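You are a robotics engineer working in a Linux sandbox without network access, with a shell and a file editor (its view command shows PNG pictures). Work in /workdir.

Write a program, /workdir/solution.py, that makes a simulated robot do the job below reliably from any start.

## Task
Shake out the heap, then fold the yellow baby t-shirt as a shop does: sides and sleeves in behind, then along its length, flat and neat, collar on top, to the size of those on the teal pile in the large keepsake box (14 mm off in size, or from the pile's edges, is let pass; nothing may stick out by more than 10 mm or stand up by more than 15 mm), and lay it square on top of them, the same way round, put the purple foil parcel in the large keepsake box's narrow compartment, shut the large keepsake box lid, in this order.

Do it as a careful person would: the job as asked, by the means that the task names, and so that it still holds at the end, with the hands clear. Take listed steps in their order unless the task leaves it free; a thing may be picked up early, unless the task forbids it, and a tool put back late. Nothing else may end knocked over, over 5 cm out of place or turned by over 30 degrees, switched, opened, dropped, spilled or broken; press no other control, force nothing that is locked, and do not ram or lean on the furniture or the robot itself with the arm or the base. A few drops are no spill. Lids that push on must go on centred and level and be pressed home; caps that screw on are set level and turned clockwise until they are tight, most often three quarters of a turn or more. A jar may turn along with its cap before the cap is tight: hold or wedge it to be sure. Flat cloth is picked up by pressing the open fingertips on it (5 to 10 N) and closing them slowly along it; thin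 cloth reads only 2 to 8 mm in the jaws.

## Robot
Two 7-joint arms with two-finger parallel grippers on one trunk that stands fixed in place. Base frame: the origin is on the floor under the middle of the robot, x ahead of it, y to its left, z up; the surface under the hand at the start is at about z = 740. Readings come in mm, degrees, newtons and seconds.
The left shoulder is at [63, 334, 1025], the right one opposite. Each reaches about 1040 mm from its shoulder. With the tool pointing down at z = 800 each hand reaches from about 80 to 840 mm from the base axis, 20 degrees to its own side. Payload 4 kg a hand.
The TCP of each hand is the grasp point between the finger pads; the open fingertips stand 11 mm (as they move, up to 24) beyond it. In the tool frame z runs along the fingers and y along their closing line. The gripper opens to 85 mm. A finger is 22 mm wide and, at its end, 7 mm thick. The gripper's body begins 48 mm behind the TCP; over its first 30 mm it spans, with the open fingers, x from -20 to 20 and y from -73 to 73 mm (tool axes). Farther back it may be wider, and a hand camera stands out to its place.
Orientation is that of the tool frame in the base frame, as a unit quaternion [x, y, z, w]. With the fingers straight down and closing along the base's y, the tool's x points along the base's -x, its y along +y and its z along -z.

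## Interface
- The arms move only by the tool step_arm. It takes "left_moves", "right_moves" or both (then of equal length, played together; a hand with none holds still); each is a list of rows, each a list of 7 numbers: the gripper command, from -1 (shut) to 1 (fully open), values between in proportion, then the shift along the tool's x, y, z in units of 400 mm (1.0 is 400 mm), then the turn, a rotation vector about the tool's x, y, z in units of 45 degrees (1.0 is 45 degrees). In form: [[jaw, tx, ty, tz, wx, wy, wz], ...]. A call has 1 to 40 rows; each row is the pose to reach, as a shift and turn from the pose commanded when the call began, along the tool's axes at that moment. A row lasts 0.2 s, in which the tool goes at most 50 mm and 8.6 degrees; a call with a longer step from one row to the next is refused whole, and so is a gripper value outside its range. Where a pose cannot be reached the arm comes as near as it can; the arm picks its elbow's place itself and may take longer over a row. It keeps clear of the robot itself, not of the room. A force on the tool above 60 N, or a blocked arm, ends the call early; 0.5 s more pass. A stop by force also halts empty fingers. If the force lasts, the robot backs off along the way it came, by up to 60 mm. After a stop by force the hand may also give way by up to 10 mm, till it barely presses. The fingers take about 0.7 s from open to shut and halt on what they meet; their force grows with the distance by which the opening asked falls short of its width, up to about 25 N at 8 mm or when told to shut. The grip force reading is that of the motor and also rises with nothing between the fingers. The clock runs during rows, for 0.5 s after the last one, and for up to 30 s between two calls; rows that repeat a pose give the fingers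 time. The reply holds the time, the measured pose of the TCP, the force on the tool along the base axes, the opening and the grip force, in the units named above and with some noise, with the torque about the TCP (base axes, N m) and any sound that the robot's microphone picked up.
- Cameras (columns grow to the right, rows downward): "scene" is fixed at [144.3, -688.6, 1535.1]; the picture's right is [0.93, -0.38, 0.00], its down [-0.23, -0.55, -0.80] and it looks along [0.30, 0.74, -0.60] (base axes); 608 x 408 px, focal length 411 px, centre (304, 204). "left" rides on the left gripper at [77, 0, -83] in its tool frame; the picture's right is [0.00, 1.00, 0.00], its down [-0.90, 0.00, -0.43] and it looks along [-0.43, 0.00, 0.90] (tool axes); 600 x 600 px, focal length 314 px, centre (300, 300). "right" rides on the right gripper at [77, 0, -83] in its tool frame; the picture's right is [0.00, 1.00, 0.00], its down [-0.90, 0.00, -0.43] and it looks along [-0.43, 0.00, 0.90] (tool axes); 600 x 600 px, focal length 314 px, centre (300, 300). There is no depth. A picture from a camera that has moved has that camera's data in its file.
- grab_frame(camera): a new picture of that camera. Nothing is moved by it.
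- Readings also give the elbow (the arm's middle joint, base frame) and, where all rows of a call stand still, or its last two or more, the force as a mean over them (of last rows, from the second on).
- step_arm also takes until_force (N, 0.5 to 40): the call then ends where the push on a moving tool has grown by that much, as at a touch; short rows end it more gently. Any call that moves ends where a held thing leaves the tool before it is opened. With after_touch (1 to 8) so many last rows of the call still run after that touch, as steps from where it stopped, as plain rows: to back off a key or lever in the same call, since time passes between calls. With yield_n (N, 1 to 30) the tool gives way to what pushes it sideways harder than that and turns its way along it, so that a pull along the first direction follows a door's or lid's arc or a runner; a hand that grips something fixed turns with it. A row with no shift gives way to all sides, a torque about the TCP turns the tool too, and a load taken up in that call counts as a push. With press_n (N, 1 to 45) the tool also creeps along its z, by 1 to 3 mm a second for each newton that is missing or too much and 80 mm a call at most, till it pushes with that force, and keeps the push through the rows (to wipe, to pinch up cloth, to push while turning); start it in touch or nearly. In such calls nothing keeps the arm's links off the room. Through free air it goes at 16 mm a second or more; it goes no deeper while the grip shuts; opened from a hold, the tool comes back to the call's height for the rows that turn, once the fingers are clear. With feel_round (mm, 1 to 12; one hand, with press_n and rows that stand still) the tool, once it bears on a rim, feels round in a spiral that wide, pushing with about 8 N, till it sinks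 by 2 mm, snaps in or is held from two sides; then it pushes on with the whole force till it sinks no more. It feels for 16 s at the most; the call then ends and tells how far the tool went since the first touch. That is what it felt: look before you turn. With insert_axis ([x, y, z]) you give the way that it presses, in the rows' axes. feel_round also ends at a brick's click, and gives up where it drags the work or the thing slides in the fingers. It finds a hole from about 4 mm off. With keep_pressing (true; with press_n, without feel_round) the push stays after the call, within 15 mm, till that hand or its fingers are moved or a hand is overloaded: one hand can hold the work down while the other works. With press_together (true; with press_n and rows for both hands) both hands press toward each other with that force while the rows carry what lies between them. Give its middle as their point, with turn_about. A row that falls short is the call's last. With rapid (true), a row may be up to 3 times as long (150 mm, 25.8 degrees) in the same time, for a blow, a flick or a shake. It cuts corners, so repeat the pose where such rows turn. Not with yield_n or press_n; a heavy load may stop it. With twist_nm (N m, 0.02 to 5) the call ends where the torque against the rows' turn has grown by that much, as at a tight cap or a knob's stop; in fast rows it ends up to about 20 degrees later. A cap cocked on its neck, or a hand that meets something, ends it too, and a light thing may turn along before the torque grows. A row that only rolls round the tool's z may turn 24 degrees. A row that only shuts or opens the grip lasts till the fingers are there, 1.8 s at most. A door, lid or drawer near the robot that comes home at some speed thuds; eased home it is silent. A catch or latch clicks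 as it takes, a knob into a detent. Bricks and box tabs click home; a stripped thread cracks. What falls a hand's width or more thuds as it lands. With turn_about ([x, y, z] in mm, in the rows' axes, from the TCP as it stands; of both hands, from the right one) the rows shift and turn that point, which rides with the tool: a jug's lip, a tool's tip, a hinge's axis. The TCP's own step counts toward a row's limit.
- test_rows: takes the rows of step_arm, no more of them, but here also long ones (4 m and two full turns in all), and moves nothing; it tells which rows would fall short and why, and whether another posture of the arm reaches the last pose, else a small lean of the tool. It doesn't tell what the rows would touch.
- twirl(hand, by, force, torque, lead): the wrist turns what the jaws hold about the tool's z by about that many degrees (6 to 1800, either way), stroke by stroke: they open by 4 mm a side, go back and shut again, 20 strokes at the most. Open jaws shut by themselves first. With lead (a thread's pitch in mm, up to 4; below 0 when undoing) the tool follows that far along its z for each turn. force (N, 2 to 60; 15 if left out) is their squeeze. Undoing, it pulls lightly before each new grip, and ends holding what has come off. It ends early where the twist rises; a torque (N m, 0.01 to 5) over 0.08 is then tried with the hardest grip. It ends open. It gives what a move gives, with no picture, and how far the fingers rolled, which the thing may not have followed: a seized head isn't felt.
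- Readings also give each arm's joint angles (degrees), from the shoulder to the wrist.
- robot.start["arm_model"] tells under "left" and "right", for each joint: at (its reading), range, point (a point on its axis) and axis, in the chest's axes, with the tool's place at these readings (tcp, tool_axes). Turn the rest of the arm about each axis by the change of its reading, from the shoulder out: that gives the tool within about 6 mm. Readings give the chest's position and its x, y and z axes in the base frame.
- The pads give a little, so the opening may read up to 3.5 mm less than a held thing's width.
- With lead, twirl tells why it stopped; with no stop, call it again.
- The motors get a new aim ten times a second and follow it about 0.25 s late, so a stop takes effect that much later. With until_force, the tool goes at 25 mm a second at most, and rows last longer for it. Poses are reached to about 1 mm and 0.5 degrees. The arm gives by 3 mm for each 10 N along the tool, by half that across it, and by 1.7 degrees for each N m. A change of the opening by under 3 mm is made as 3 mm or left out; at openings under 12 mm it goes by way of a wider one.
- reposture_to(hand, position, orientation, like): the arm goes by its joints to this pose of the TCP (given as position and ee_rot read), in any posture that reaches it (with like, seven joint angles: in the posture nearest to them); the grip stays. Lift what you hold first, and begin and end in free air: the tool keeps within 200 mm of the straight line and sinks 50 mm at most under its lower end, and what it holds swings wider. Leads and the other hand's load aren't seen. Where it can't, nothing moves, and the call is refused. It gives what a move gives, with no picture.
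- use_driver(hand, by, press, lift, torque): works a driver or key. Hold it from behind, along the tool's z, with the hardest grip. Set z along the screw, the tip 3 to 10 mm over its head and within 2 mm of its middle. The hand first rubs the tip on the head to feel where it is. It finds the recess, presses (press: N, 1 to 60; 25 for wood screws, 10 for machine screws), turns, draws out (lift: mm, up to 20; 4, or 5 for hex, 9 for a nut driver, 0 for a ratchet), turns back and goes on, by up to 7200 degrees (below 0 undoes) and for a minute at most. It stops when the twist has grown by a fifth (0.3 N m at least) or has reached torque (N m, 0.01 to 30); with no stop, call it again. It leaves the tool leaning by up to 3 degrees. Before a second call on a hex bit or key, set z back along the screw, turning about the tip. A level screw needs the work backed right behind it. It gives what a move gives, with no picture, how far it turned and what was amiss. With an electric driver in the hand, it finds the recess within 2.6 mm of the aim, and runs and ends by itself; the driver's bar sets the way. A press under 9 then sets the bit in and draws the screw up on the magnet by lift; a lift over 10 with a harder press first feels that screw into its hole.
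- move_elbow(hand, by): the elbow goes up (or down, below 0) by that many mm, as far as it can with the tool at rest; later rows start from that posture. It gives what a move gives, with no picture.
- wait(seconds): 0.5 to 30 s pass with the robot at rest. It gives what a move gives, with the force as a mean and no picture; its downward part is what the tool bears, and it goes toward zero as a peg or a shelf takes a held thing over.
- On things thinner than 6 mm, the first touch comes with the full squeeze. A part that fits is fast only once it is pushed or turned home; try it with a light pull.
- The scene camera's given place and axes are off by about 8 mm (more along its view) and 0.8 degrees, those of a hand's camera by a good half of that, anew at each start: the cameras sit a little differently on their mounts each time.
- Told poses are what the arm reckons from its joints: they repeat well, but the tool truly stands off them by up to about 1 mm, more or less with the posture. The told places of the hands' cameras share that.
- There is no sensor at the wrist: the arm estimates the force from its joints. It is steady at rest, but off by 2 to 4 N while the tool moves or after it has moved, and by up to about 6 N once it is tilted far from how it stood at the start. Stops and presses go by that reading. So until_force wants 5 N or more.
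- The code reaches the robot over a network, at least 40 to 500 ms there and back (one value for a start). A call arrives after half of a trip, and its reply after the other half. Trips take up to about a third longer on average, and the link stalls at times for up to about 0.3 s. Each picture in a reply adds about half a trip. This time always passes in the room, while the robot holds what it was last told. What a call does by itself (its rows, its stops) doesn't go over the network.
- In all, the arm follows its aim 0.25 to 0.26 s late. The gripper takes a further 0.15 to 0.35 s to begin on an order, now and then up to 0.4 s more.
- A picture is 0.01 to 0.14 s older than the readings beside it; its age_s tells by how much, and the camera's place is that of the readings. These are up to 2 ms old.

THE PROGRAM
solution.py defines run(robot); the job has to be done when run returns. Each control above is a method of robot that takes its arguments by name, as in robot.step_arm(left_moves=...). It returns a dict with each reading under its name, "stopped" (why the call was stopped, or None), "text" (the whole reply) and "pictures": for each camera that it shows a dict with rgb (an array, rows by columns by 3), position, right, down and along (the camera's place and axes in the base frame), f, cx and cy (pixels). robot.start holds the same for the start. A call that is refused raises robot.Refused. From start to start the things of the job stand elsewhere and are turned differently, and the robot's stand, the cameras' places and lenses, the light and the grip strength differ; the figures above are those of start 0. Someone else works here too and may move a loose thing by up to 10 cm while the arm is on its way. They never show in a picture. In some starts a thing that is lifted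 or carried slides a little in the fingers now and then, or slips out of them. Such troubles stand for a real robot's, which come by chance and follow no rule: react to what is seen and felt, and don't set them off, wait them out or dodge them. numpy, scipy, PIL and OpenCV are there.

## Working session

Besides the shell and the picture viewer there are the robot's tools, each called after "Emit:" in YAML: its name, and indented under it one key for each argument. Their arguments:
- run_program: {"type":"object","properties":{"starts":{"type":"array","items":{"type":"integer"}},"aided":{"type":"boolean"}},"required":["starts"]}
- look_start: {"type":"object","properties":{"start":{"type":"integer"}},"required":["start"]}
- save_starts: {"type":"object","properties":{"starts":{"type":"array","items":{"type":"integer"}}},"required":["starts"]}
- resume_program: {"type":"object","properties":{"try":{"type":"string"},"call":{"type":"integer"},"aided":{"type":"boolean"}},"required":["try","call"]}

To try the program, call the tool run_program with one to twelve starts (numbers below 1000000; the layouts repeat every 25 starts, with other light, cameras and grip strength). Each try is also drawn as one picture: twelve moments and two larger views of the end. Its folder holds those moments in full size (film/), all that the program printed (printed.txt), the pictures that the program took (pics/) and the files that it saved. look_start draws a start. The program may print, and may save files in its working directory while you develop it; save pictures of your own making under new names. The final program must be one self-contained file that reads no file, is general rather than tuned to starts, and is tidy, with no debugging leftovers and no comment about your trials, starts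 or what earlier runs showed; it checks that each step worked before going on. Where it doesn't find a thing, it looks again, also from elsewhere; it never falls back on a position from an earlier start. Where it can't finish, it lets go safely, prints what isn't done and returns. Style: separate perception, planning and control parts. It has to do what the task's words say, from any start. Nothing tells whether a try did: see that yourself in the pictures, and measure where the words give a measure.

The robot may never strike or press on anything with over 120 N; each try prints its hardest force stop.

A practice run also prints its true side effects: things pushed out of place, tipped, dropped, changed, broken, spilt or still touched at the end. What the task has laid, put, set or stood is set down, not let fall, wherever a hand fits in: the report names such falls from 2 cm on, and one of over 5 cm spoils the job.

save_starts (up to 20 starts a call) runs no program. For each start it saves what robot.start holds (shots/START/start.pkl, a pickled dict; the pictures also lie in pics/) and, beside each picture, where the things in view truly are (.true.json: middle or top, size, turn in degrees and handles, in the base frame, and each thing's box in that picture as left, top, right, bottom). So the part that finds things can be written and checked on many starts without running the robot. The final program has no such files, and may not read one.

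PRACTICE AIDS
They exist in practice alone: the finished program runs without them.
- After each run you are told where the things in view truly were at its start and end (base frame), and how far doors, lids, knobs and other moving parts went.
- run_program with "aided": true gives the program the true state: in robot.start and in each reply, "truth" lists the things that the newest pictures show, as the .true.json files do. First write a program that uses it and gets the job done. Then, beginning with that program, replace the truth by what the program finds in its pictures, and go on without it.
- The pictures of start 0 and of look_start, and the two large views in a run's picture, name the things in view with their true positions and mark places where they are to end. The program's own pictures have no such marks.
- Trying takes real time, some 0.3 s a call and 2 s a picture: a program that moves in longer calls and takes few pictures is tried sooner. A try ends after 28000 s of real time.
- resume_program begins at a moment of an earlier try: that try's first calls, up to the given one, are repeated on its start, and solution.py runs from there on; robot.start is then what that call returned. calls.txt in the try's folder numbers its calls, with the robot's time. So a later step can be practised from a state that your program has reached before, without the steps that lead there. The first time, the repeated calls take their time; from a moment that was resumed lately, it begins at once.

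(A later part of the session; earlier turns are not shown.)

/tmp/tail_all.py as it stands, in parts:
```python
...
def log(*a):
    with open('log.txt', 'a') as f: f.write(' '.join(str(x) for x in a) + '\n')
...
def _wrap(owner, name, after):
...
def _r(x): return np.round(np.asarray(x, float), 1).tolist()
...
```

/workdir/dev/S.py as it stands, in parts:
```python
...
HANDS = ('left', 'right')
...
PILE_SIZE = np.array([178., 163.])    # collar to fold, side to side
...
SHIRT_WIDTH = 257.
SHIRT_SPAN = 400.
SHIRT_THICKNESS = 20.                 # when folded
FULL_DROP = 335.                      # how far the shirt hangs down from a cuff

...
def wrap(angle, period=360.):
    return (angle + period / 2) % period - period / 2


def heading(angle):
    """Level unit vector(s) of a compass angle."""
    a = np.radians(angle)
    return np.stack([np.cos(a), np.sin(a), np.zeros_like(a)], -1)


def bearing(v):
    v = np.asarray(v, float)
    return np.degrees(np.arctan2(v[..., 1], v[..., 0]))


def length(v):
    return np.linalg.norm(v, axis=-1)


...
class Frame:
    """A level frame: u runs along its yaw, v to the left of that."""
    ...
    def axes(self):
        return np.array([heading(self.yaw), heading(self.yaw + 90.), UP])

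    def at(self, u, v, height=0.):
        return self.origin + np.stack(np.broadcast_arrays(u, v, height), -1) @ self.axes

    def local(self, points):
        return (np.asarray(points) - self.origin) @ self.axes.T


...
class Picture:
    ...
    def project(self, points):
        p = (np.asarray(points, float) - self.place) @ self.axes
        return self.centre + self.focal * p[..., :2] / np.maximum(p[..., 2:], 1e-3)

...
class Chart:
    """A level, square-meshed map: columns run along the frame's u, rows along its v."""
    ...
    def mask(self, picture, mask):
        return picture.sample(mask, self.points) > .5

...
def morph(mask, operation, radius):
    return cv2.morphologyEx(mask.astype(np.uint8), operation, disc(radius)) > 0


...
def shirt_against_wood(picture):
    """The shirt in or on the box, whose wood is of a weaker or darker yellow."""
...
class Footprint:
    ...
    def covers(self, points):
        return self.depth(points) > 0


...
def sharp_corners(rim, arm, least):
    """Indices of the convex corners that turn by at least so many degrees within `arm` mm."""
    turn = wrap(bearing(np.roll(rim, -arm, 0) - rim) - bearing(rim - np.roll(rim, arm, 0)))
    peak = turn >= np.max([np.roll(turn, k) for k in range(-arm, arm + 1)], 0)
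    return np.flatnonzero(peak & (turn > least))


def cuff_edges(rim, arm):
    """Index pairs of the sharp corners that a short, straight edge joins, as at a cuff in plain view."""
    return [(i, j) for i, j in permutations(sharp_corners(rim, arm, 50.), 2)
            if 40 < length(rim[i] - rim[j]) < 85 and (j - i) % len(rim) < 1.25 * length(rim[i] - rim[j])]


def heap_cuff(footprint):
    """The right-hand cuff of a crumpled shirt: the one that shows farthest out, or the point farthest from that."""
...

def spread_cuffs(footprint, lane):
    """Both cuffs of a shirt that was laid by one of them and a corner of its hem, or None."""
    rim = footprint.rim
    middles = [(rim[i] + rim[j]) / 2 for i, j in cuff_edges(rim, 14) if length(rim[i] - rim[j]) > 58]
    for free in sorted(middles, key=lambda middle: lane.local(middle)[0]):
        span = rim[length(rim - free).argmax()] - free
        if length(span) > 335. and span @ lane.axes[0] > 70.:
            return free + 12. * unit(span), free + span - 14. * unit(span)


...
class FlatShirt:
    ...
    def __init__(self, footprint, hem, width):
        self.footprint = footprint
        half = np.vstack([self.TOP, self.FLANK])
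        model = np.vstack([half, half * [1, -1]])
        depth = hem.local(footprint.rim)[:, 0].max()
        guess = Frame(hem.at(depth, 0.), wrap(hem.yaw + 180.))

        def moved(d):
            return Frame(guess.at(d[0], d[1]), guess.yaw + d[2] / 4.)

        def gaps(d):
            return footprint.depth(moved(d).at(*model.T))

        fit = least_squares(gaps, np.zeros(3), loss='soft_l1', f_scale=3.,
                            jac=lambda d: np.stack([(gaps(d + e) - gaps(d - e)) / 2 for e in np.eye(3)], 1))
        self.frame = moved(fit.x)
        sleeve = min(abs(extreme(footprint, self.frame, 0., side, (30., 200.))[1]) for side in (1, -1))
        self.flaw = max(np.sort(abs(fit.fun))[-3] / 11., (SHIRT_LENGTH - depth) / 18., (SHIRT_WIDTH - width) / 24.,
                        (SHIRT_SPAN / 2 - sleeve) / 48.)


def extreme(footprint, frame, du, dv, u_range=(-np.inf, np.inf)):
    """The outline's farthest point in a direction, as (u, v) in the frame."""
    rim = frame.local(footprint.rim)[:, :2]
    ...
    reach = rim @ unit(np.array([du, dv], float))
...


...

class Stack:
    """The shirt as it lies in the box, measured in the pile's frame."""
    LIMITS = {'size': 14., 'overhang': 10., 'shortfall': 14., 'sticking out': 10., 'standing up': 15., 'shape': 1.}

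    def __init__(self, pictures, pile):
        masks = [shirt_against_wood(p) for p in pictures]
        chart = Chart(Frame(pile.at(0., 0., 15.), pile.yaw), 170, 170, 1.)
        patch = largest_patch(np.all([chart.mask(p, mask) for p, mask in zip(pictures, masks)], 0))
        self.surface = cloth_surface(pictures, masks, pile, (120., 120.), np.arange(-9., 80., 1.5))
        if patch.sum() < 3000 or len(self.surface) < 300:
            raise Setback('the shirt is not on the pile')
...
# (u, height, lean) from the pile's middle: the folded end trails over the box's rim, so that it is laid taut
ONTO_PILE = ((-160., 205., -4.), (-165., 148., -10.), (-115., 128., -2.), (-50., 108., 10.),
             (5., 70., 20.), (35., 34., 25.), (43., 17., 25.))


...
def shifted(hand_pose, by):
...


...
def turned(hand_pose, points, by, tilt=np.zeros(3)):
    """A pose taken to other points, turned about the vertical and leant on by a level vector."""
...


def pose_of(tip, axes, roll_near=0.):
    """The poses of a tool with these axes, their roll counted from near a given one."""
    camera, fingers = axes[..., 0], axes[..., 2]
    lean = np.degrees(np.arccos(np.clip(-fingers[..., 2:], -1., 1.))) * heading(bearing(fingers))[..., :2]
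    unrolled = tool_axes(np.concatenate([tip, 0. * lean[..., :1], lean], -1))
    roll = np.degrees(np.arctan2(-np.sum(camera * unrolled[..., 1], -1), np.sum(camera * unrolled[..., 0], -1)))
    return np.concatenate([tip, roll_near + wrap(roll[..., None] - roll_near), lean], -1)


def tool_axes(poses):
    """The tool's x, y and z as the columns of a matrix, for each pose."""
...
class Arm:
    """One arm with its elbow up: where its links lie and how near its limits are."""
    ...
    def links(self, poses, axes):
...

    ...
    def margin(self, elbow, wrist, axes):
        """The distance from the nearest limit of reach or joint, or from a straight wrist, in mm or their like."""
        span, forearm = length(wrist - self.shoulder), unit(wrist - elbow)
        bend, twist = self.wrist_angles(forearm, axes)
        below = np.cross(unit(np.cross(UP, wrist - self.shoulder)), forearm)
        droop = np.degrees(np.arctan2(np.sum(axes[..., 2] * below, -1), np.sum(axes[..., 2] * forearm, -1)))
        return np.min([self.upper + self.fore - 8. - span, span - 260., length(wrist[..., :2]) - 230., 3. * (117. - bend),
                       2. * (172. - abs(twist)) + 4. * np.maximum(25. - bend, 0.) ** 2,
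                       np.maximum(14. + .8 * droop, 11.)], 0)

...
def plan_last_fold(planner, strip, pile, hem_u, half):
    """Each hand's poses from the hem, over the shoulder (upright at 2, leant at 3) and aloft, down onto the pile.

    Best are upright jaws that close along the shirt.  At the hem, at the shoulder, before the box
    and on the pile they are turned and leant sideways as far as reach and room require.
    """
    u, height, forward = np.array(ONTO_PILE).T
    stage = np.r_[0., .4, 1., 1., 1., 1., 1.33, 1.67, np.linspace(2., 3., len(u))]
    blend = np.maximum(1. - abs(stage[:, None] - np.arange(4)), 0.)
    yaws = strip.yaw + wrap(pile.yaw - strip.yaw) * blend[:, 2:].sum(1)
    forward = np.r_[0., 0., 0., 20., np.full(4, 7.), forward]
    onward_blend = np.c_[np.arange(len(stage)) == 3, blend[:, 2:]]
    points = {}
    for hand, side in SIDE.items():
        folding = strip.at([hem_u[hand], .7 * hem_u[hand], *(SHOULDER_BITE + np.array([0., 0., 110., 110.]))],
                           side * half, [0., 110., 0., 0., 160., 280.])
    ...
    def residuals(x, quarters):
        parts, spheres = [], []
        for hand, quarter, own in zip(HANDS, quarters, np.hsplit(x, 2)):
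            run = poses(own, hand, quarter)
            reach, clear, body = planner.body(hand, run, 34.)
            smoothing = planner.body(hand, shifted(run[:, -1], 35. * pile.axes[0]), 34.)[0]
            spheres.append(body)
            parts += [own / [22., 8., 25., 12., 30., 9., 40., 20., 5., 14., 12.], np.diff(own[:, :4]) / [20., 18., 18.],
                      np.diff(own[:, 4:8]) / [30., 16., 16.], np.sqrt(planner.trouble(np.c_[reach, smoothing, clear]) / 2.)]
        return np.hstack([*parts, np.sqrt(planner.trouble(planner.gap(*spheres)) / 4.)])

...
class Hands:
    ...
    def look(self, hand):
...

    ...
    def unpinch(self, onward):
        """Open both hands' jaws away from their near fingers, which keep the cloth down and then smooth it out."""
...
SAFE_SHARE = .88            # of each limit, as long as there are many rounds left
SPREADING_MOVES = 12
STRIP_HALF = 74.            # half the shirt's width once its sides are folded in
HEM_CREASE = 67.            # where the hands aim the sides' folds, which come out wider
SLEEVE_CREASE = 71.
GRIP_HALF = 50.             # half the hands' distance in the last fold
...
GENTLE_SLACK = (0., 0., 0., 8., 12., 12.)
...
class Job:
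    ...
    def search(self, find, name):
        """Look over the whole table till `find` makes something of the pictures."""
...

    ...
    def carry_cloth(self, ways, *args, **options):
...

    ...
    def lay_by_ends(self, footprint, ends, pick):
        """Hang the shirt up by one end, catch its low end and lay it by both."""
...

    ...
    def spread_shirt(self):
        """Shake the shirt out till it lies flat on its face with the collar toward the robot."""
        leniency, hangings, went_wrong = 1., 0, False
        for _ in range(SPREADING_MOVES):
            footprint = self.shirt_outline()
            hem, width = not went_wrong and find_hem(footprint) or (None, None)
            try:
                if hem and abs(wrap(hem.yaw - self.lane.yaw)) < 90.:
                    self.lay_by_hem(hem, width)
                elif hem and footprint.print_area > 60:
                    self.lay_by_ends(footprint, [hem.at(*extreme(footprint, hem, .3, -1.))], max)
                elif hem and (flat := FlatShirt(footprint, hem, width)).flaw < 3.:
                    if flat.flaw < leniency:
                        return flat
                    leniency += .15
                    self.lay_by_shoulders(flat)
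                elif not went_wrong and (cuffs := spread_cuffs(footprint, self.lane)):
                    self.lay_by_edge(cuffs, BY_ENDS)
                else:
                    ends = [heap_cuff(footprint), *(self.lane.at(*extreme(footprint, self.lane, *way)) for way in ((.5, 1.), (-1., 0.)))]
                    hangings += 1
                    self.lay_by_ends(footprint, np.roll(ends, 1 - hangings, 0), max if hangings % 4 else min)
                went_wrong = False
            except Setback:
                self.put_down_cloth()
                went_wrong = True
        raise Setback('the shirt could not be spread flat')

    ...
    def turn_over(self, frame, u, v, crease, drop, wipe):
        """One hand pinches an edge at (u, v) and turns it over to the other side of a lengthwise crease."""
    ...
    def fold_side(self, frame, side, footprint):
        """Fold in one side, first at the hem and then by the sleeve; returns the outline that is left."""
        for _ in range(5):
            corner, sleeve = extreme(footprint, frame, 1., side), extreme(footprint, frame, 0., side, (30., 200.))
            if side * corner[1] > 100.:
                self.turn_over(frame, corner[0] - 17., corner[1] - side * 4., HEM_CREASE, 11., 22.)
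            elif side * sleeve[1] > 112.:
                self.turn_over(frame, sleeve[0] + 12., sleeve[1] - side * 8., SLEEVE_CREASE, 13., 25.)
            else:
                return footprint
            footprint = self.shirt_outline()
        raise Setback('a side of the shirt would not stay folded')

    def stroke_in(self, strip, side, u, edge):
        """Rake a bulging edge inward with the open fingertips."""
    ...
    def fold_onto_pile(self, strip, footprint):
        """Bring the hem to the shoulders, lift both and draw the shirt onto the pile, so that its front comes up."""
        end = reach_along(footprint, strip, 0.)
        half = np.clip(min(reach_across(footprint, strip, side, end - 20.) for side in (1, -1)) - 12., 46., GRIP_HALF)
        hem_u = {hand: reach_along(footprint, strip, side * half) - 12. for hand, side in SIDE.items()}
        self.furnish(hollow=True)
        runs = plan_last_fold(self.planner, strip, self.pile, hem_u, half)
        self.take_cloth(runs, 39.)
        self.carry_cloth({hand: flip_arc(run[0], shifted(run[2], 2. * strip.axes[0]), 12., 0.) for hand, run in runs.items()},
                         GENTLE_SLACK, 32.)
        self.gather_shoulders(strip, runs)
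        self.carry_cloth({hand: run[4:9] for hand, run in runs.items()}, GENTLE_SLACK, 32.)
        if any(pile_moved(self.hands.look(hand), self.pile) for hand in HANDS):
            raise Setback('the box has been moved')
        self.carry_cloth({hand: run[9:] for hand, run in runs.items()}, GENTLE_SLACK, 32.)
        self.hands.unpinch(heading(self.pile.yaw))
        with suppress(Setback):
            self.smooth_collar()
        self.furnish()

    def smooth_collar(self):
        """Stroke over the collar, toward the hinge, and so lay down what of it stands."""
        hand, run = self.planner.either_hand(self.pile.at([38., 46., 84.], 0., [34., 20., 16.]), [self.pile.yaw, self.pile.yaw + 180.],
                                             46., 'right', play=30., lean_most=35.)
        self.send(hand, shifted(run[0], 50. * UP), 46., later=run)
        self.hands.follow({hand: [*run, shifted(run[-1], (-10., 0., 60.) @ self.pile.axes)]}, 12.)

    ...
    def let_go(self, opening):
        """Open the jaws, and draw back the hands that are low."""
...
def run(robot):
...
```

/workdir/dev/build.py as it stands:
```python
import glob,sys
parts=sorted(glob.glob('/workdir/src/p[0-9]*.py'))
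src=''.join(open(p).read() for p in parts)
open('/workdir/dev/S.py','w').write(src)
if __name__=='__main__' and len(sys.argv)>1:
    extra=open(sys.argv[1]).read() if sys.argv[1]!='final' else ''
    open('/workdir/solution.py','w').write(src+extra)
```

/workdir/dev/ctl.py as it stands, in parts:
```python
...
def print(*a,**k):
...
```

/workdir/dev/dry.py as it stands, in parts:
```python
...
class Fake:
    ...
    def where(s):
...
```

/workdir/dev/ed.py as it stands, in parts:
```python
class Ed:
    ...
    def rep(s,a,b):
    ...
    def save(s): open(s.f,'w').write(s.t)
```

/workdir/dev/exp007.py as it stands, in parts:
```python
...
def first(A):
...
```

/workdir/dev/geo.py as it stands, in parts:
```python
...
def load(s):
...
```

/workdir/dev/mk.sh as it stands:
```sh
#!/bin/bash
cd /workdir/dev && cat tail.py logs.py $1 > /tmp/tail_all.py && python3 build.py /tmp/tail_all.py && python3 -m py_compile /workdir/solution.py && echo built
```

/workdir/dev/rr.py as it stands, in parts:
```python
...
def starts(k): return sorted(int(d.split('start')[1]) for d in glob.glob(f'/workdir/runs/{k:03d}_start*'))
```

View /workdir/view/a.png

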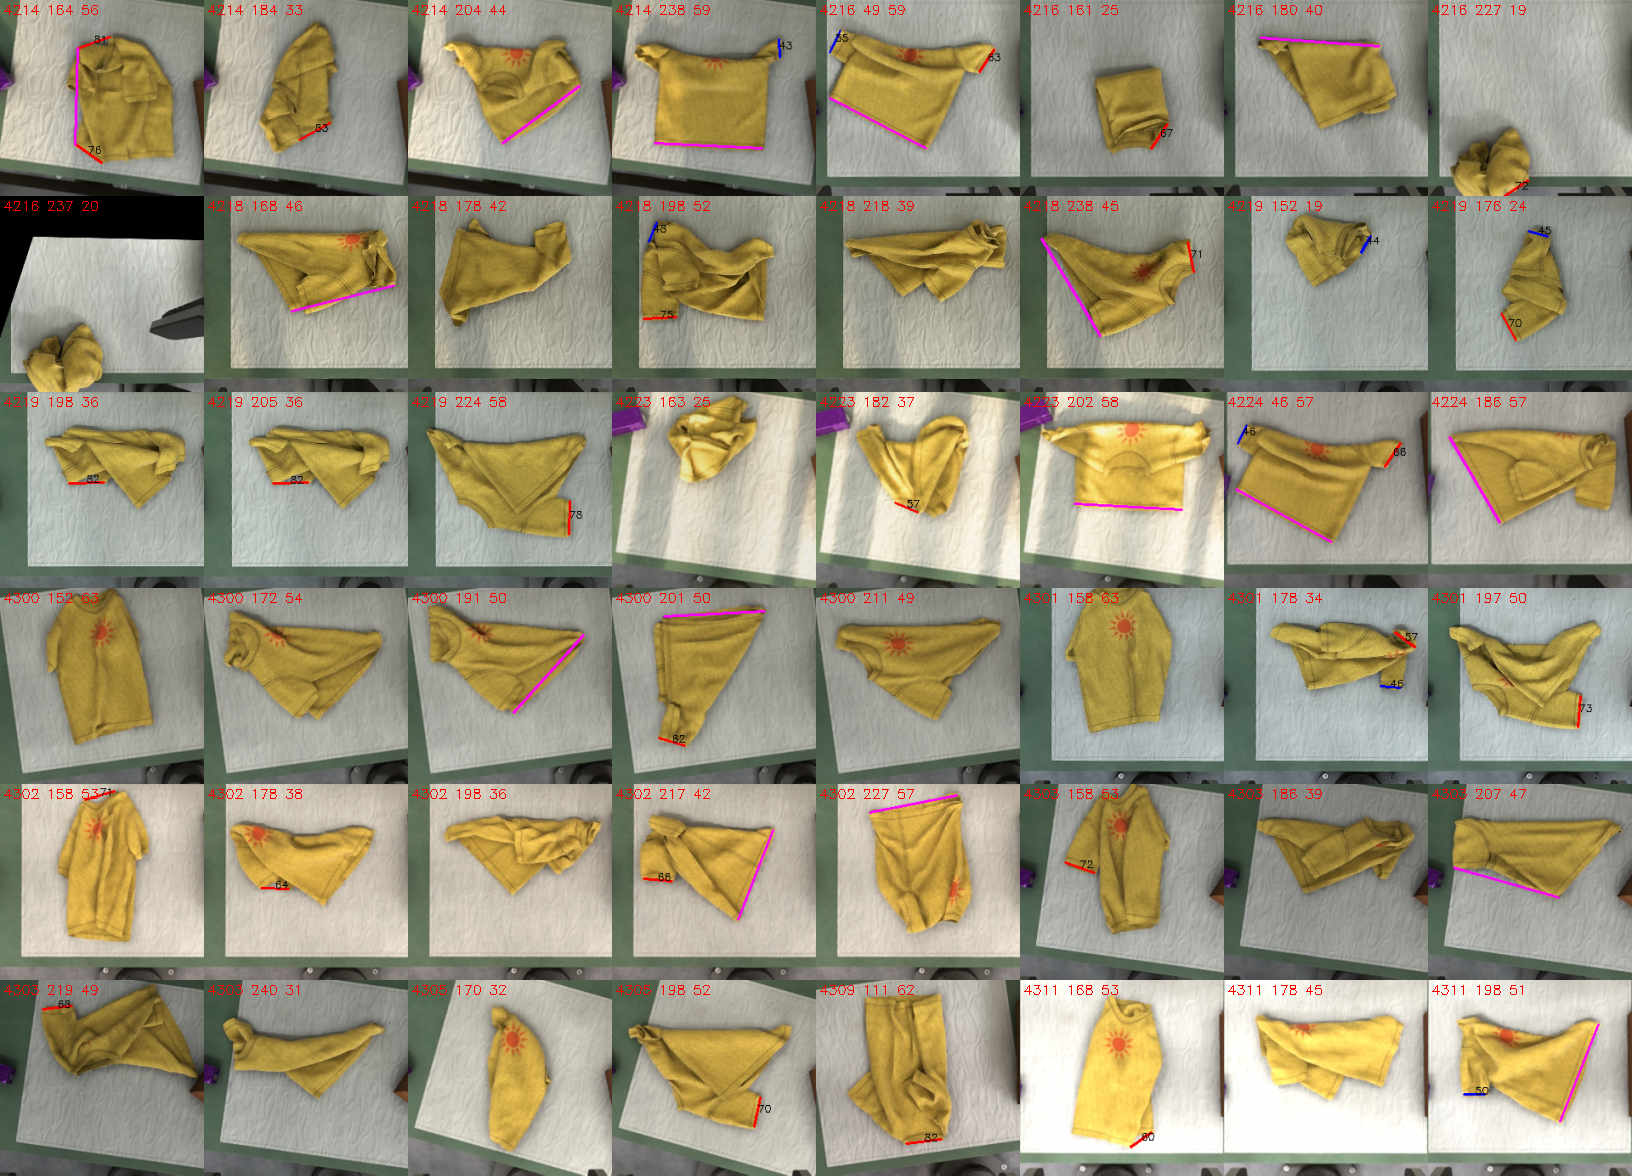

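```bash
cd /workdir/dev; cat > t85.py <<'E'
from rr import *
import re
for k in (34,35):
  for n in starts(k):
    t=open(f'/workdir/runs/{k:03d}_start{n}/log.txt').read(); seq=[]
    for l in t.split('\n'):
        m=re.search(r"# find_hem \((None|\().*'area', np.int64\((\d+)\), 'print', np.int64\((\d+)",l)
        if m: seq.append(('h' if m.group(1)=='(' else '')+str(int(m.group(2))//1000)+('p' if int(m.group(3))>60 else ''))
        m=re.search(r"# lay_by_(\w+) (done|raised)",l)
        if m: seq.append({'ends':'-E-','hem':'-H-','shoulders':'-S-'}[m.group(1)]+('!' if m.group(2)=='raised' else ''))
        if '# spread_cuffs [' in l: seq.append('-C-')
        m=re.search(r"flaw ([\d.]+)",l)
        if m: seq.append('('+m.group(1)+')')
        if '# take_shirt_back' in l: seq.append(' || ')
    print(n,''.join(seq))
D=pickle.load(open('/tmp/fps.pkl','rb'))
for k,n,c,F,lane,im,T in D:
    if n==4319 and c==67:
        rim=F.rim
        for arm,least in ((16,32),(22,32)):
            cs=sharp_corners(rim,arm,least); print(arm,lane.local(rim[cs])[:,:2].round().tolist())
        u, v = np.meshgrid(np.linspace(20., 140., 9), np.linspace(-.42, .42, 11))
        for i, j in permutations(sharp_corners(rim, 16, 32.), 2):
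            width = length(rim[j] - rim[i])
            if not 150 < width < 290 or (j - i) % len(rim) > 1.3 * width: continue
            hem = Frame((rim[i] + rim[j]) / 2, bearing(rim[j] - rim[i]) + 90.)
            edge = hem.local(np.roll(rim, -i, 0)[:(j - i) % len(rim)])[:, 0]
            beside = max(F.covers(hem.at(u[0, :6], s * (width / 2 + 45.))).mean() for s in (1, -1))
            print(lane.local(hem.origin).round(),width,F.covers(hem.at(u, v * width)).mean(),beside,abs(edge).max())
E
python3 t85.py
```

```text
4200 23p-E-h64p-H-h90(0.84)-E- || 44p44p-E-47p-E-52p52p-E-52p52p-E-
4202 23p-E-h64p-H-h91(0.69)-E- || h43p-H-h46(7.85)-S-43p-E-71-E-h62-H-h92(0.78)
4205 23p-E-h64p-H-h92(0.74)-E- || 29-E-68-E-63-E-56-E-52-E-55p-E-54-E-
4207 23p-E-h65p-H-h92(0.73)-E- || h46-H-h71p-E-49-E-54-E-40-E-h64-H-h95(0.57)
4208 23p-E-h52p-H-h92(0.76)-E- || h48p-H-h90(1.47)-S-h85p-H-h91(0.83)
4212 23p-E-h63p-H-h94(0.69)-E- || h46p-H-h80p-E-56-E-53-E-53-E-32p32p-E-
4214 23p-E-h65p-H-h92(0.57)-E- || h56(6.97)-S-!33-E-h44p-H-!h66p-E-h59p-H-h87(0.94)
4216 23p-E-59p-E-h66p-H-h95(0.67) ||  || 25-E-h40-H-h88(1.80)-S-!h87(1.96)-S-!h89(1.82)-S-!1920
4218 23p-E-h66p-H-h92(0.50)-E- || h46p-H-42-E-52-E-39-E-h45p-H-h94(0.95)
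4219 23p-E-h67p-H-h94(0.81)-E- || 19-E-!24-E-3636-E-58-E-h63-H-h91(0.68)
4223 22p-E-h63p-H-h95(0.61)-E- || 25-E-37-E-h58p-H-h89p-E-h65p-H-h91(0.86)
4224 23p-E-57p-E-h63p-H-h94(0.53)-E- || h57p-H-h76p-E-h67p-H-h92(1.01)-S-h85p-H-h81(3.79)-S-!
4300 23p-E-h65p-H-h95(0.70) || 63p-E-54p-E-h50p-H-h50(4.55)-C-49p-E-
4301 23p-E-h63p-H-h94(0.55) || 63p-E-34-E-50p-C-h64p-H-h89p-E-
4302 23p-E-h65p-H-h93(0.58) || 53p-E-38p-E-36-E-h42-H-h57p-E-
4303 23p-E-h66p-H-h93(0.72) || 53p-E-39p-E-h47-H-49-E-31-E-
4305 23p-E-h65p-H-h91(0.84) || 32p-E-52-C-h64-H-h90(0.84)
4309 23p-E-h65p-H-h88(1.09)-S-h86p-H-h88(0.83) ||  || 62-C-h65-H-h86(1.18)-S-h85p-H-h91(1.11)
4311 23p-E-h64p-H-h95(0.63) || 53p-C-45p-E-h51p-H-h75(1.62)-S-h69p-E-
4314 23p-E-h66p-H-h85(1.13)-S-h71p-H-h77(1.92)-S- ||  || h73p-H-h75(2.58)-S-h70p-E-51p-E-h48p-H-!
4315 22p-E-h66p-H-h91(0.78) || 59p-E-46-E-41-E-h64-H-h87p-E-
4316 23p-E-h65p-H-h94(0.49) || 49p-E-!-E-!-E-!-E-!-E-!
4319 22p-E-h65p-H-h87(1.03)-S-83p-E-58-C- ||  || h66-H-h90(0.58)
4323 23p-E-h63p-H-h92(1.22)-S-h85p-H-h90(0.93) || 26p-E-24p-E-34p-E-56-C-h64-H-
16 [[456.0, -28.0], [449.0, 42.0], [344.0, 195.0], [291.0, 148.0], [118.0, 110.0], [299.0, -118.0], [328.0, -163.0]]
22 [[329.0, -163.0], [456.0, -28.0], [450.0, 41.0], [344.0, 195.0], [291.0, 149.0], [117.0, 109.0], [122.0, -99.0], [300.0, -120.0]]
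[400.  83.  -0.] 249.96696550360605 0.9696969696969697 0.5 25.681553431020795
[396. 119.  -0.] 185.58420335785235 0.9797979797979798 0.8333333333333334 7.838119278745325
[231. 152.  -0.] 241.71902630003262 0.9292929292929293 0.16666666666666666 48.7299529052612
[204. 129.  -0.] 177.53472305828902 0.9797979797979798 1.0 24.22192216553348
[392. -95.  -0.] 186.14625771306305 0.98989898989899 0.5 25.31384868617636
[388. -60.  -0.] 238.50074591954083 0.9696969696969697 0.3333333333333333 48.07115861226252
```

```bash
cd /workdir/dev; cp -r ../src src_035; cat ed.py; cat > e200.py <<'E'
from ed import Ed
e=Ed(1)
e.rep('''def spread_cuffs(footprint, lane):
    """Both cuffs of a shirt that was laid by one of them and a corner of its hem, or None."""
    rim = footprint.rim
    middles = [(rim[i] + rim[j]) / 2 for i, j in cuff_edges(rim, 14) if length(rim[i] - rim[j]) > 58]
    for free in sorted(middles, key=lambda middle: lane.local(middle)[0]):
        span = rim[length(rim - free).argmax()] - free
''','''def free_cuffs(footprint, lane):
    """The middles of the cuffs that lie clear of the rest, the nearest first."""
    rim = footprint.rim
    middles = [(rim[i] + rim[j]) / 2 for i, j in cuff_edges(rim, 14) if length(rim[i] - rim[j]) > 58]
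    return sorted(middles, key=lambda middle: lane.local(middle)[0])


def loose_ends(footprint, lane, turn):
    """Places to hang a crumpled shirt up by: a cuff if one shows, then ends of its outline, taken in turn."""
    cuffs = [heap_cuff(footprint)] if footprint.area < HEAP_AREA else free_cuffs(footprint, lane)[:1]
    ways = np.roll([(-1., .2), (.3, 1.), (-1., -.5)], -turn, 0)
    return [*cuffs, *(lane.at(*extreme(footprint, lane, *way)) for way in ways[:2])]


def spread_cuffs(footprint, lane):
    """Both cuffs of a shirt that was laid by one of them and a corner of its hem, or None."""
    rim = footprint.rim
    for free in free_cuffs(footprint, lane):
        span = rim[length(rim - free).argmax()] - free
''')
e.rep('''    for i, j in permutations(sharp_corners(rim, 16, 32.), 2):
''','''    corners = sharp_corners(rim, 16, 32.)
    rounded = [i for i in sharp_corners(rim, 24, 45.) if abs(wrap(corners - i, len(rim))).min(initial=99) > 20]
    for i, j in permutations([*corners, *rounded], 2):
''')
e.rep('''(SHIRT_WIDTH - width) / 24.,
                        (SHIRT_SPAN / 2 - sleeve) / 48.)''','''(SHIRT_WIDTH - width) / 30.,
                        (SHIRT_SPAN / 2 - sleeve) / 58.)''')
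e.rep('''class Stack:
''','''def held_shirt_frame(pictures, pile, held):
    """The frame of a shirt that lies on the pile while its collar is still held at a point, or None.

    It is that of the pile where the shirt lies as it should, and is found from the folded end.
    """
    chart = Chart(Frame(pile.at(0., 0., 14.), pile.yaw), 112, 104, 1.)
    patch = morph(np.any([chart.mask(p, shirt_against_wood(p)) for p in pictures], 0), cv2.MORPH_OPEN, 2)
    front = np.where(patch, chart.u, 0.).min(1)
    left, right = (np.median(front[abs(chart.v[:, 0] - v) < 13.]) for v in (45., -45.))
    near_fold = abs(chart.u[0] - max(left, right) - 28.) < 13.
    sides = [np.median(np.where(patch, side * chart.v, 0.).max(0)[near_fold]) for side in (1, -1)]
    if max(abs(left - FOLD_AIM), abs(right - FOLD_AIM)) > 30. or abs(sum(sides) - PILE_SIZE[1]) > 30.:
        return None
    fold = pile.at((left + right) / 2, (sides[0] - sides[1]) / 2)
    turn = np.degrees(np.arctan2(right - left, 90.)) / 2 + wrap(bearing(held - fold) - pile.yaw) / 2
    return Frame(fold - FOLD_AIM * heading(pile.yaw + turn), pile.yaw + turn)


class Stack:
''')
e.rep("'overhang': 10.,","'overhang': 12.,")
e.save()
e=Ed(0)
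e.rep('''FULL_DROP = 335.''','''HEAP_AREA = 30000.                    # the most that a heap covers
FOLD_AIM = -82.                       # where the folded end is to lie, from the pile's middle
FULL_DROP = 335.''')
e.save()
e=Ed(2)
e.rep('''ONTO_PILE = ((-160., 205., -4.), (-165., 148., -10.), (-115., 128., -2.), (-50., 108., 10.),
             (5., 70., 20.), (35., 34., 25.), (43., 17., 25.))
''','''ONTO_PILE = ((-160., 205., -4.), (-165., 148., -10.), (-115., 128., -2.), (-52., 108., 10.),
             (0., 70., 20.), (29., 34., 25.), (37., 17., 25.))
OFF_PILE = ((14., 56., 4.), (-60., 185., 0.))     # to where the cameras see the folded end, and on over the rim
''')
e.rep('''def pose_of(tip''','''def transposed(poses, source, target):
    """Poses that are to the target frame as these are to the source frame."""
    return np.array([turned(at, target.at(*source.local(at[:3])), wrap(target.yaw - source.yaw)) for at in poses])


def pose_of(tip''')
e.rep('''        return np.min([self.upper + self.fore - 8. - span, span - 260., length(wrist[..., :2]) - 230., 3. * (117. - bend),
''','''        return np.min([self.upper + self.fore - 8. - span, span - 260., length(wrist[..., :2]) - 230.,
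                       length(wrist - self.shoulder * (1., -1., 1.)) - 190., 3. * (117. - bend),
''')
e.rep('''and aloft, down onto the pile.
''','''and aloft, onto the pile and off it.
''')
e.rep('''np.array(ONTO_PILE).T
    stage = np.r_[0., .4, 1., 1., 1., 1., 1.33, 1.67, np.linspace(2., 3., len(u))]''','''np.array(ONTO_PILE + OFF_PILE).T
    stage = np.r_[0., .4, 1., 1., 1., 1., 1.33, 1.67, np.interp(u, (u[0], u.max()), (2., 3.))]''')
e.rep("shifted(run[:, -1], 35. * pile.axes[0])","shifted(run[:, -3], 35. * pile.axes[0])")
e.save()
e=Ed(4)
e.rep('''                    ends = [heap_cuff(footprint), *(self.lane.at(*extreme(footprint, self.lane, *way)) for way in ((.5, 1.), (-1., 0.)))]
                    hangings += 1
                    self.lay_by_ends(footprint, np.roll(ends, 1 - hangings, 0), max if hangings % 4 else min)
''','''                    ends = loose_ends(footprint, self.lane, hangings)
                    hangings += 1
                    self.lay_by_ends(footprint, np.roll(ends, -int(went_wrong), 0), max if hangings % 4 else min)
''')
e.rep("leniency += .15","leniency += .2")
e.rep('''        for _ in range(5):
            corner, sleeve''','''        for _ in range(6):
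            corner, sleeve''')
e.rep('''            if side * corner[1] > 100.:
                self.turn_over(frame, corner[0] - 17., corner[1] - side * 4., HEM_CREASE, 11., 22.)
            elif side * sleeve[1] > 112.:
                self.turn_over(frame, sleeve[0] + 12., sleeve[1] - side * 8., SLEEVE_CREASE, 13., 25.)
            else:
                return footprint
''','''            try:
                if side * corner[1] > 100.:
                    self.turn_over(frame, corner[0] - 17., corner[1] - side * 4., HEM_CREASE, 11., 22.)
                elif side * sleeve[1] > 112.:
                    self.turn_over(frame, sleeve[0] + 12., sleeve[1] - side * 8., SLEEVE_CREASE, 13., 25.)
                else:
                    return footprint
            except Setback:
                self.let_go(30.)
''')
e.rep('''        self.carry_cloth({hand: run[9:] for hand, run in runs.items()}, GENTLE_SLACK, 32.)
        self.hands.unpinch(heading(self.pile.yaw))
''','''        self.lay_squarely({hand: run[8:] for hand, run in runs.items()})
        self.hands.unpinch(heading(self.pile.yaw))
''')
e.rep('''    def smooth_collar(self):''','''    def lay_squarely(self, runs):
        """Draw the hanging shirt onto the pile and look; while it lies amiss, lift it off and aim anew."""
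        corners = np.array(list(product((-.5, .5), (-.5, .5), (0.,)))) * np.r_[PILE_SIZE, 0.]
        for _ in range(LAYING_TRIES - 1):
            self.carry_cloth({hand: run[1:-1] for hand, run in runs.items()}, GENTLE_SLACK, 32.)
            held = np.mean([run[-3, :3] for run in runs.values()], 0)
            lies = held_shirt_frame([self.hands.look(hand) for hand in HANDS], self.pile, held)
            if lies and abs(self.pile.local(lies.at(*corners.T)) - corners).max() < LAYING_PLAY:
                return self.carry_cloth({hand: run[-4:-2] for hand, run in runs.items()}, GENTLE_SLACK, 32.)
            if lies:
                shift = np.clip(.85 * self.pile.local(lies.origin), -12., 12.)
                lies = Frame(self.pile.at(*shift), self.pile.yaw + np.clip(.85 * wrap(lies.yaw - self.pile.yaw), -9., 9.))
                runs = {hand: transposed(run, lies, self.pile) for hand, run in runs.items()}
            self.carry_cloth({hand: run[[-1, 0]] for hand, run in runs.items()}, GENTLE_SLACK, 32.)
        self.carry_cloth({hand: run[1:-2] for hand, run in runs.items()}, GENTLE_SLACK, 32.)

    def smooth_collar(self):''')
e.rep("self.pile.at([38., 46., 84.], 0., [34., 20., 16.])","self.pile.at([32., 40., 76.], 0., [34., 21., 17.])")
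e.rep('''SPREADING_MOVES = 12
''','''SPREADING_MOVES = 12
LAYING_TRIES = 4
LAYING_PLAY = 7.            # how far a corner may seem off before the shirt is laid anew
''')
e.save()
E
python3 e200.py; cat dry.py
```

```text
class Ed:
    def __init__(s,k):
        import glob; s.f=glob.glob(f'/workdir/src/p{k}_*.py')[0]; s.t=open(s.f).read()
    def rep(s,a,b):
        assert s.t.count(a)==1,(s.t.count(a),a[:70]); s.t=s.t.replace(a,b); return s
    def fn(s,name,new):
        """replace a def/class (any indent) by new text"""
        import re
        m=re.search(r'^( *)(def|class) '+name+r'\b',s.t,re.M); ind=m[1]
        e=re.search(r'\n\n+(?= {0,%d}\S)'%len(ind),s.t[m.start():]); end=m.start()+e.start() if e else len(s.t)-1
        new=new.strip('\n')
        if not new: s.t=s.t[:m.start()]+s.t[m.start()+e.end():] if e else s.t[:m.start()].rstrip()+'\n'
        else: s.t=s.t[:m.start()]+new+s.t[end:]
        return s
    def save(s): open(s.f,'w').write(s.t)
"""kinematic dry run of the whole job with scripted perception"""
import build,sys,time,pickle,numpy as np,cv2,json
import S
from S import *
from kin import Kin
from geo import load
from scipy.spatial.transform import Rotation as Rot
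np.set_printoptions(precision=0,suppress=True,linewidth=200)
EDGE=json.load(open('/workdir/dev/edges.json'))
class Fake:
    class Refused(Exception): pass
    def __init__(s,n):
        s.start,s.T=load(n); s.K={h:Kin(s.start,h) for h in HANDS}
        s.q={h:np.array(s.start[h+'_joint angles']) for h in HANDS}; s.w={h:85 for h in HANDS}; s.t=0; s.n=0
        s.p={h:np.array(s.start[h+'_position']) for h in HANDS}; s.R={h:Rot.from_quat(s.start[h+'_ee_rot']) for h in HANDS}
        s.issues=[]; s.job=None; s.held=3.; s.drift=0
    def reply(s,stopped=None):
        r=dict(t=s.t,stopped=stopped,text='')
        for h in HANDS:
            r.update({h+'_position':s.p[h].tolist(),h+'_ee_rot':s.R[h].as_quat().tolist(),h+'_gripper_width':max(s.w[h],s.held),h+'_joint angles':s.q[h].tolist(),h+'_elbow':s.K[h].fk(s.q[h])[2][3].tolist(),h+'_grip_force':10.})
        return r
    def where(s):
        f=sys._getframe(); names=[]
        while f:
            if f.f_code.co_filename.endswith('S.py') and isinstance(f.f_locals.get('self'),Job): names.append(f.f_code.co_name)
            f=f.f_back
        return '<'.join(names[:3])
    def step_arm(s,left_moves=None,right_moves=None,rapid=False,until_force=None):
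        M={h:m for h,m in(('left',left_moves),('right',right_moves)) if m}; p0=dict(s.p); R0=dict(s.R); bad={}; worst=[99,99]
        n=len(next(iter(M.values()))); stopped=None
        if until_force and 'take_parcel' not in s.where(): n=max(1,n-(7 if n<17 else 3)); stopped='touch'
        for i in range(n):
            B=[]
            for h,m in M.items():
                r=np.array(m[i]); p=p0[h]+R0[h].apply(r[1:4]*400); R=R0[h]*Rot.from_rotvec(r[4:]*45,degrees=True); f=3 if rapid else 1
                if np.linalg.norm(p-s.p[h])>50*f or np.degrees((s.R[h].inv()*R).magnitude())>8.6*f: bad['long']=(h,i,np.linalg.norm(p-s.p[h]).round(),np.degrees((s.R[h].inv()*R).magnitude()).round(1))
                q,ok=s.K[h].ik(p,R.as_matrix(),s.q[h],iters=12,margin=.5); s.p[h]=p; s.R[h]=R; s.w[h]=(r[0]+1)*42.5
                # pull the elbow back up, as the planner assumes
                x=pose_of(p+TIP*R.apply([0,0,1]),R.as_matrix(),0.); arm=s.job.planner.arms[h]; e=arm.links(x,tool_axes(x))[0]
                _,_,P,A=s.K[h].fk(q); s.drift=max(s.drift,length(P[3]-e))
                if ELBOW:
                    Jm=np.vstack([np.cross(A,p-P).T/300,A.T]); null=np.linalg.svd(Jm)[2][-1]; de=np.cross(A[:3],P[3]-P[:3]).T@null[:3]
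                    q=np.clip(q+np.degrees(np.clip(de@(e-P[3])/(de@de+300),-.08,.08))*null,s.K[h].lo+1,s.K[h].hi-1); q,ok=s.K[h].ik(p,R.as_matrix(),q,iters=8,margin=.5)
                s.q[h]=q
                if not ok: bad.setdefault('reach',(h,i,p.round(),q.round()))
            for h in HANDS:
                R=s.R[h].as_matrix(); x=pose_of(s.p[h]+TIP*R[:,2],R,0.); P=s.K[h].fk(s.q[h])[2]
                B.append(s.job.planner.arms[h].spheres(x,R,P[3],P[5],s.w[h]))
                if 'shut_lid'!=s.where()[:8]: worst[0]=min(worst[0],s.job.planner.room.clearance(*B[-1]))
                trunk=(length(B[-1][0][:-2,:2])-B[-1][1][:-2]-110)[B[-1][0][:-2,2]<1150]
                if len(trunk) and trunk.min()<0: bad['trunk']=(h,trunk.min().round())
            worst[1]=min(worst[1],Planner.gap(*B)); s.t+=.2
        s.t+=1; s.n+=1
        if worst[0]<6 and not(until_force or '_parcel' in s.where()): bad['room']=round(worst[0])
        if worst[1]<5: bad['gap']=round(worst[1])
        if bad: s.issues.append((s.n,s.where(),bad))
        return s.reply(stopped)
    def reposture_to(s,hand,position,orientation,like):
        s.p[hand]=np.array(position); s.R[hand]=Rot.from_quat(orientation); s.q[hand],ok=s.K[hand].ik(s.p[hand],s.R[hand].as_matrix(),like); return s.reply()
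    def move_elbow(s,hand,by): return s.reply()
    def wait(s,seconds): return s.reply()
    def grab_frame(s,camera):
        R=s.R[camera]; return dict(pictures={camera:dict(position=s.p[camera]+R.apply([77,0,-83]),right=R.apply([0,1,0]),down=R.apply([-.9,0,-.43]),along=R.apply([-.43,0,.9]),f=314,cx=300,cy=300)})
def poly_fp(pts,printed=0):
    F=Footprint.__new__(Footprint); pts=np.array(pts); F.chart=c=Chart(Frame(pts.mean(0),0.),360,360,1.)
    m=np.zeros(c.u.shape,np.uint8); cv2.fillPoly(m,[((pts-c.frame.origin)[:,:2]+360).astype(np.int32)],1); F.mask=m>0
    F.area=F.mask.sum(); F.cut_off=False; F.print_area=printed; F.middle=c.points[F.mask].mean(0); F.rim=resample(c.place(outline(F.mask)))
    F.depths=distance_transform_edt(F.mask)-distance_transform_edt(~F.mask); return F
FULL=[(12,0),(1,45),(31,98),(85,200),(135,170),(145,128),(355,128),(355,0)]; FOLDED=[(12,0),(1,45),(20,80),(355,80),(355,0)]; HALF=[(12,0),(1,45),(20,80),(180,80),(180,0)]
CORNER=[(12,0),(1,45),(31,98),(85,200),(135,170),(145,120),(355,72),(355,0)]; FOLDED=[(12,0),(1,45),(20,76),(160,84),(355,72),(355,0)]; NEAT=[(12,0),(1,45),(20,75),(355,72),(355,0)]
def sym(l,r): return np.array(l+[(u,-v) for u,v in r[::-1]],float)
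def dry(n):
    R=Fake(n); T=R.T; nar=T["large keepsake box's narrow compartment"]; a=nar['yaw']+90; box=Frame(np.array(nar['top'])+101*heading(a+90),a); box.origin[2]=740
    pc=T['purple foil parcel']; heap=np.r_[T['yellow baby t-shirt']['centre'][:2],740.]; J=R.job=Job(R); st=dict(k=0)
    S.find_table=lambda *a:(EDGE[n],1100,-1000,1100); S.locate_box=lambda *a:box; S.refine_box=lambda *a:box; S.find_pile=lambda *a:Frame(box.at(-3,32,44),box.yaw)
    S.find_parcel=lambda *a:J.parcel or Frame(np.r_[pc['centre'][:2],740.],pc['yaw']); S.locate_shirt=lambda *a:heap if J.shirt is None else J.shirt; S.calibrate_mount=lambda *a:np.zeros(6)
    S.pile_moved=lambda *a,**k:False; S.nearest_cloth=lambda *a:130.; S.parcel_in_slot=S.lid_is_shut=lambda *a:True
    class K(Stack):
        def __init__(s,*a): s.errors=dict(shape=.5,size=5.); s.errors['standing up']=[19,14,10][min(st.setdefault('s',0),2)]; st['s']+=1; s.surface=np.array([[-55.,0,25],[0,0,25],[52,50,18],[52,-50,18]]); s.bounds=np.array([[-85.,-80],[90,80]])
        def bumps(s,*a): return [(-40,40),(60,-40),(-56,-48),(66,48)]
    S.Stack=K
    S.hanging_tips=lambda p,g:[g+[45,50,-DROP]]
    def fp(*a):
        k=st['k']; st['k']+=1; L=J.lane; O=Frame(L.at(55,0),L.yaw)
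        if SHOULDER and k==2: return poly_fp(O.at(*sym(*[[(a,b) if a<355 else (310,b) for a,b in FULL]]*2).T))
        if SHOULDER and k==3: return poly_fp(Frame(L.at(400,0),L.yaw+180).at(*sym(FULL,FULL).T),300)
        if SHOULDER and k>3: k-=2
        if k==0: return poly_fp([heap+d for d in ([-35,-95,0],[25,-105,0],[90,-50,0],[95,70,0],[0,85,0],[-70,80,0],[-60,-20,0])])
        if k==1: return poly_fp(L.at(*sym(*[[(70,0),(70,128),(290,128),(300,180),(350,175),(300,0)]]*2).T),300)
        return poly_fp(O.at(*[sym(FULL,FULL),sym(FULL,CORNER),sym(FULL,FOLDED),sym(CORNER,FOLDED),sym(FOLDED,FOLDED),sym(NEAT,NEAT),sym(NEAT,NEAT)][k-2].T))
    S.Footprint=fp
    op=J.put_down_cloth
    def put():
        if not sys.exc_info()[1]: print('   PUT DOWN',R.where())
        if sys.exc_info()[1]: import traceback; print('   SETBACK',sys.exc_info()[1],[x.name for x in traceback.extract_tb(sys.exc_info()[2])]); raise Setback('x') if 0 else KeyError
        op()
    J.put_down_cloth=put
    osc=J.smooth_collar
    def sc():
        try: osc()
        except Setback as e: print('   collar:',e)
    J.smooth_collar=sc
    t=time.time(); err=''
    try:
        for f in STEPS:
            R.held=38.8 if f=='stow_parcel' else 3.
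            getattr(J,f)()
    except (Setback,KeyError) as e:
        import traceback; err='FAIL %s @ %s'%(e,'>'.join(x.name for x in traceback.extract_tb(sys.exc_info()[2])[1:]))
    print(n,'lane',J.lane.origin,J.lane.yaw,'boxleft %.0f'%box.at(0,138)[1],'yaw %.0f'%wrap(box.yaw),'parcel',J.lane.local(np.array(pc['centre']))[:2],'calls',R.n,'t %.0f cpu %.0f drift %.0f'%(R.t,time.time()-t,R.drift),err,flush=True)
    for i in R.issues[:5]: print('    ',*i)
    return J,R
import os; DROP=float(os.environ.get('DROP',345)); SHOULDER=True; ELBOW=True; STEPS=['survey','stack_shirt','stow_parcel','shut_lid']
if __name__=='__main__':
    if sys.argv[1]!='all': STEPS=['survey']+sys.argv[1].split(',')
    for n in map(int,sys.argv[2:]): dry(n)
```

```bash
cd /workdir/dev; python3 - <<'E'
t=open('dry.py').read()
t=t.replace("    S.Stack=K\n","""    S.Stack=K
    def hsf(ps,pile,held):
        k=st['h']=st.get('h',0)+1
        if k==1: print('   view',[p.project(pile.at(-98.,s*np.array([32.,58,85]),14.)).round().astype(int).tolist() for p,s in zip(ps,(1,-1))])
        return [Frame(pile.at(6.,6.*SG),pile.yaw-7*SG),None,pile][min(k-1,2)]
    S.held_shirt_frame=hsf
""").replace("import os; ","import os; SG=float(os.environ.get('SG',1)); ")
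open('dry.py','w').write(t)
E
python3 - <<'E'
import sys; sys.path.insert(0,'/workdir/dev')
import build
from S import *
from geo import load
st,T=load(16); A=Arm(st,'right'); print(A.shoulder,A.hand_length)
for p in ([313,476,803,34,29,20],[315,454,810,32,29,19]):
    p=np.array(p,float); e,w=A.links(p,tool_axes(p)); print(e,w,length(w-A.shoulder*(1,-1,1)))
E
(python3 dry.py stack_shirt 0 5 3 16 8 > /tmp/d1.txt &  SG=-1 python3 dry.py stack_shirt 7 11 14 19 23 > /tmp/d2.txt; wait); cat /tmp/d1.txt /tmp/d2.txt
```

```text
[  63.7 -333.9 1024.6] 333.5011954742663
[ 115.36103738   64.16089809 1150.86843875] [ 154.63591167  366.78338736 1075.42539242] 109.24228901753366
[ 116.1522681    53.44822417 1180.40491907] [ 156.31395729  350.03328236 1084.28581599] 111.35539733072375
   view [[[96, 329], [74, 291], [46, 242]], [[98, 298], [101, 345], [103, 391]]]
0 lane [352. 412. 740.] -8.0 boxleft 121 yaw -4 parcel [153. 321.] calls 118 t 371 cpu 9 drift 72 
   view [[[78, 333], [47, 299], [6, 253]], [[510, 340], [524, 296], [541, 244]]]
5 lane [295. 157. 740.] 16.0 boxleft -53 yaw 27 parcel [253. 269.] calls 118 t 379 cpu 11 drift 161 
   view [[[82, 344], [69, 299], [54, 246]], [[502, 351], [525, 313], [552, 265]]]
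3 lane [298. 235. 740.] 8.0 boxleft 5 yaw -27 parcel [222. 255.] calls 118 t 373 cpu 9 drift 223 
   view [[[114, 321], [96, 284], [72, 237]], [[92, 297], [93, 345], [94, 393]]]
16 lane [199. 533. 740.] 0.0 boxleft 283 yaw 2 parcel [176. 281.] calls 118 t 374 cpu 9 drift 89 
   view [[[114, 319], [84, 290], [44, 251]], [[70, 326], [89, 371], [106, 413]]]
8 lane [256. -83. 740.] 8.0 boxleft -293 yaw 14 parcel [247. 275.] calls 118 t 378 cpu 10 drift 267 
     74 turn_over<fold_side<stack_shirt {'gap': -1}
   view [[[99, 350], [84, 307], [68, 258]], [[516, 332], [534, 290], [557, 237]]]
7 lane [397. 206. 740.] 0.0 boxleft -44 yaw 12 parcel [182. 267.] calls 118 t 376 cpu 9 drift 108 
   view [[[58, 309], [26, 273], [-20, 223]], [[514, 346], [529, 302], [547, 250]]]
11 lane [340. -42. 740.] 0.0 boxleft -272 yaw 1 parcel [183. 283.] calls 118 t 368 cpu 10 drift 74 
   view [[[74, 295], [43, 261], [-1, 212]], [[494, 330], [509, 290], [528, 241]]]
14 lane [205.  -4. 740.] 8.0 boxleft -214 yaw 16 parcel [255. 249.] calls 118 t 385 cpu 11 drift 124 
     60 take_cloth<turn_over<fold_side {'room': 6}
   view [[[114, 344], [100, 304], [84, 256]], [[512, 332], [530, 290], [552, 238]]]
19 lane [295. 325. 740.] 0.0 boxleft 55 yaw 16 parcel [198. 271.] calls 118 t 377 cpu 9 drift 68 
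   view [[[115, 342], [97, 304], [76, 257]], [[516, 340], [532, 297], [551, 244]]]
23 lane [352. 102. 740.] 16.0 boxleft -68 yaw 21 parcel [312. 240.] calls 118 t 372 cpu 9 drift 134 
```

```bash
cd /workdir/dev; cat > v.py <<'E'
FOLDING_ROUNDS = 1
SPREADING_MOVES = 5
Job.take_shirt_back = lambda self: None
_wrap(None, 'spread_cuffs', lambda r, *a: r and _r(r))
_wrap(None, 'held_shirt_frame', lambda r, p, pile, held: (r and (_r(pile.local(r.origin)[:2]), _r(wrap(r.yaw - pile.yaw))), 'held', _r(pile.local(held))))
_wrap(Job, 'smooth_collar', lambda r, *a: 'done')
_old_lg = Job.let_go
def _lg(self, opening):
    log('   # let_go', repr(sys.exc_info()[1])[:120], where()[:3]); return _old_lg(self, opening)
Job.let_go = _lg
def variant(job): return ['survey', 'stack_shirt']
E
./mk.sh v.py
```

```text
built
```

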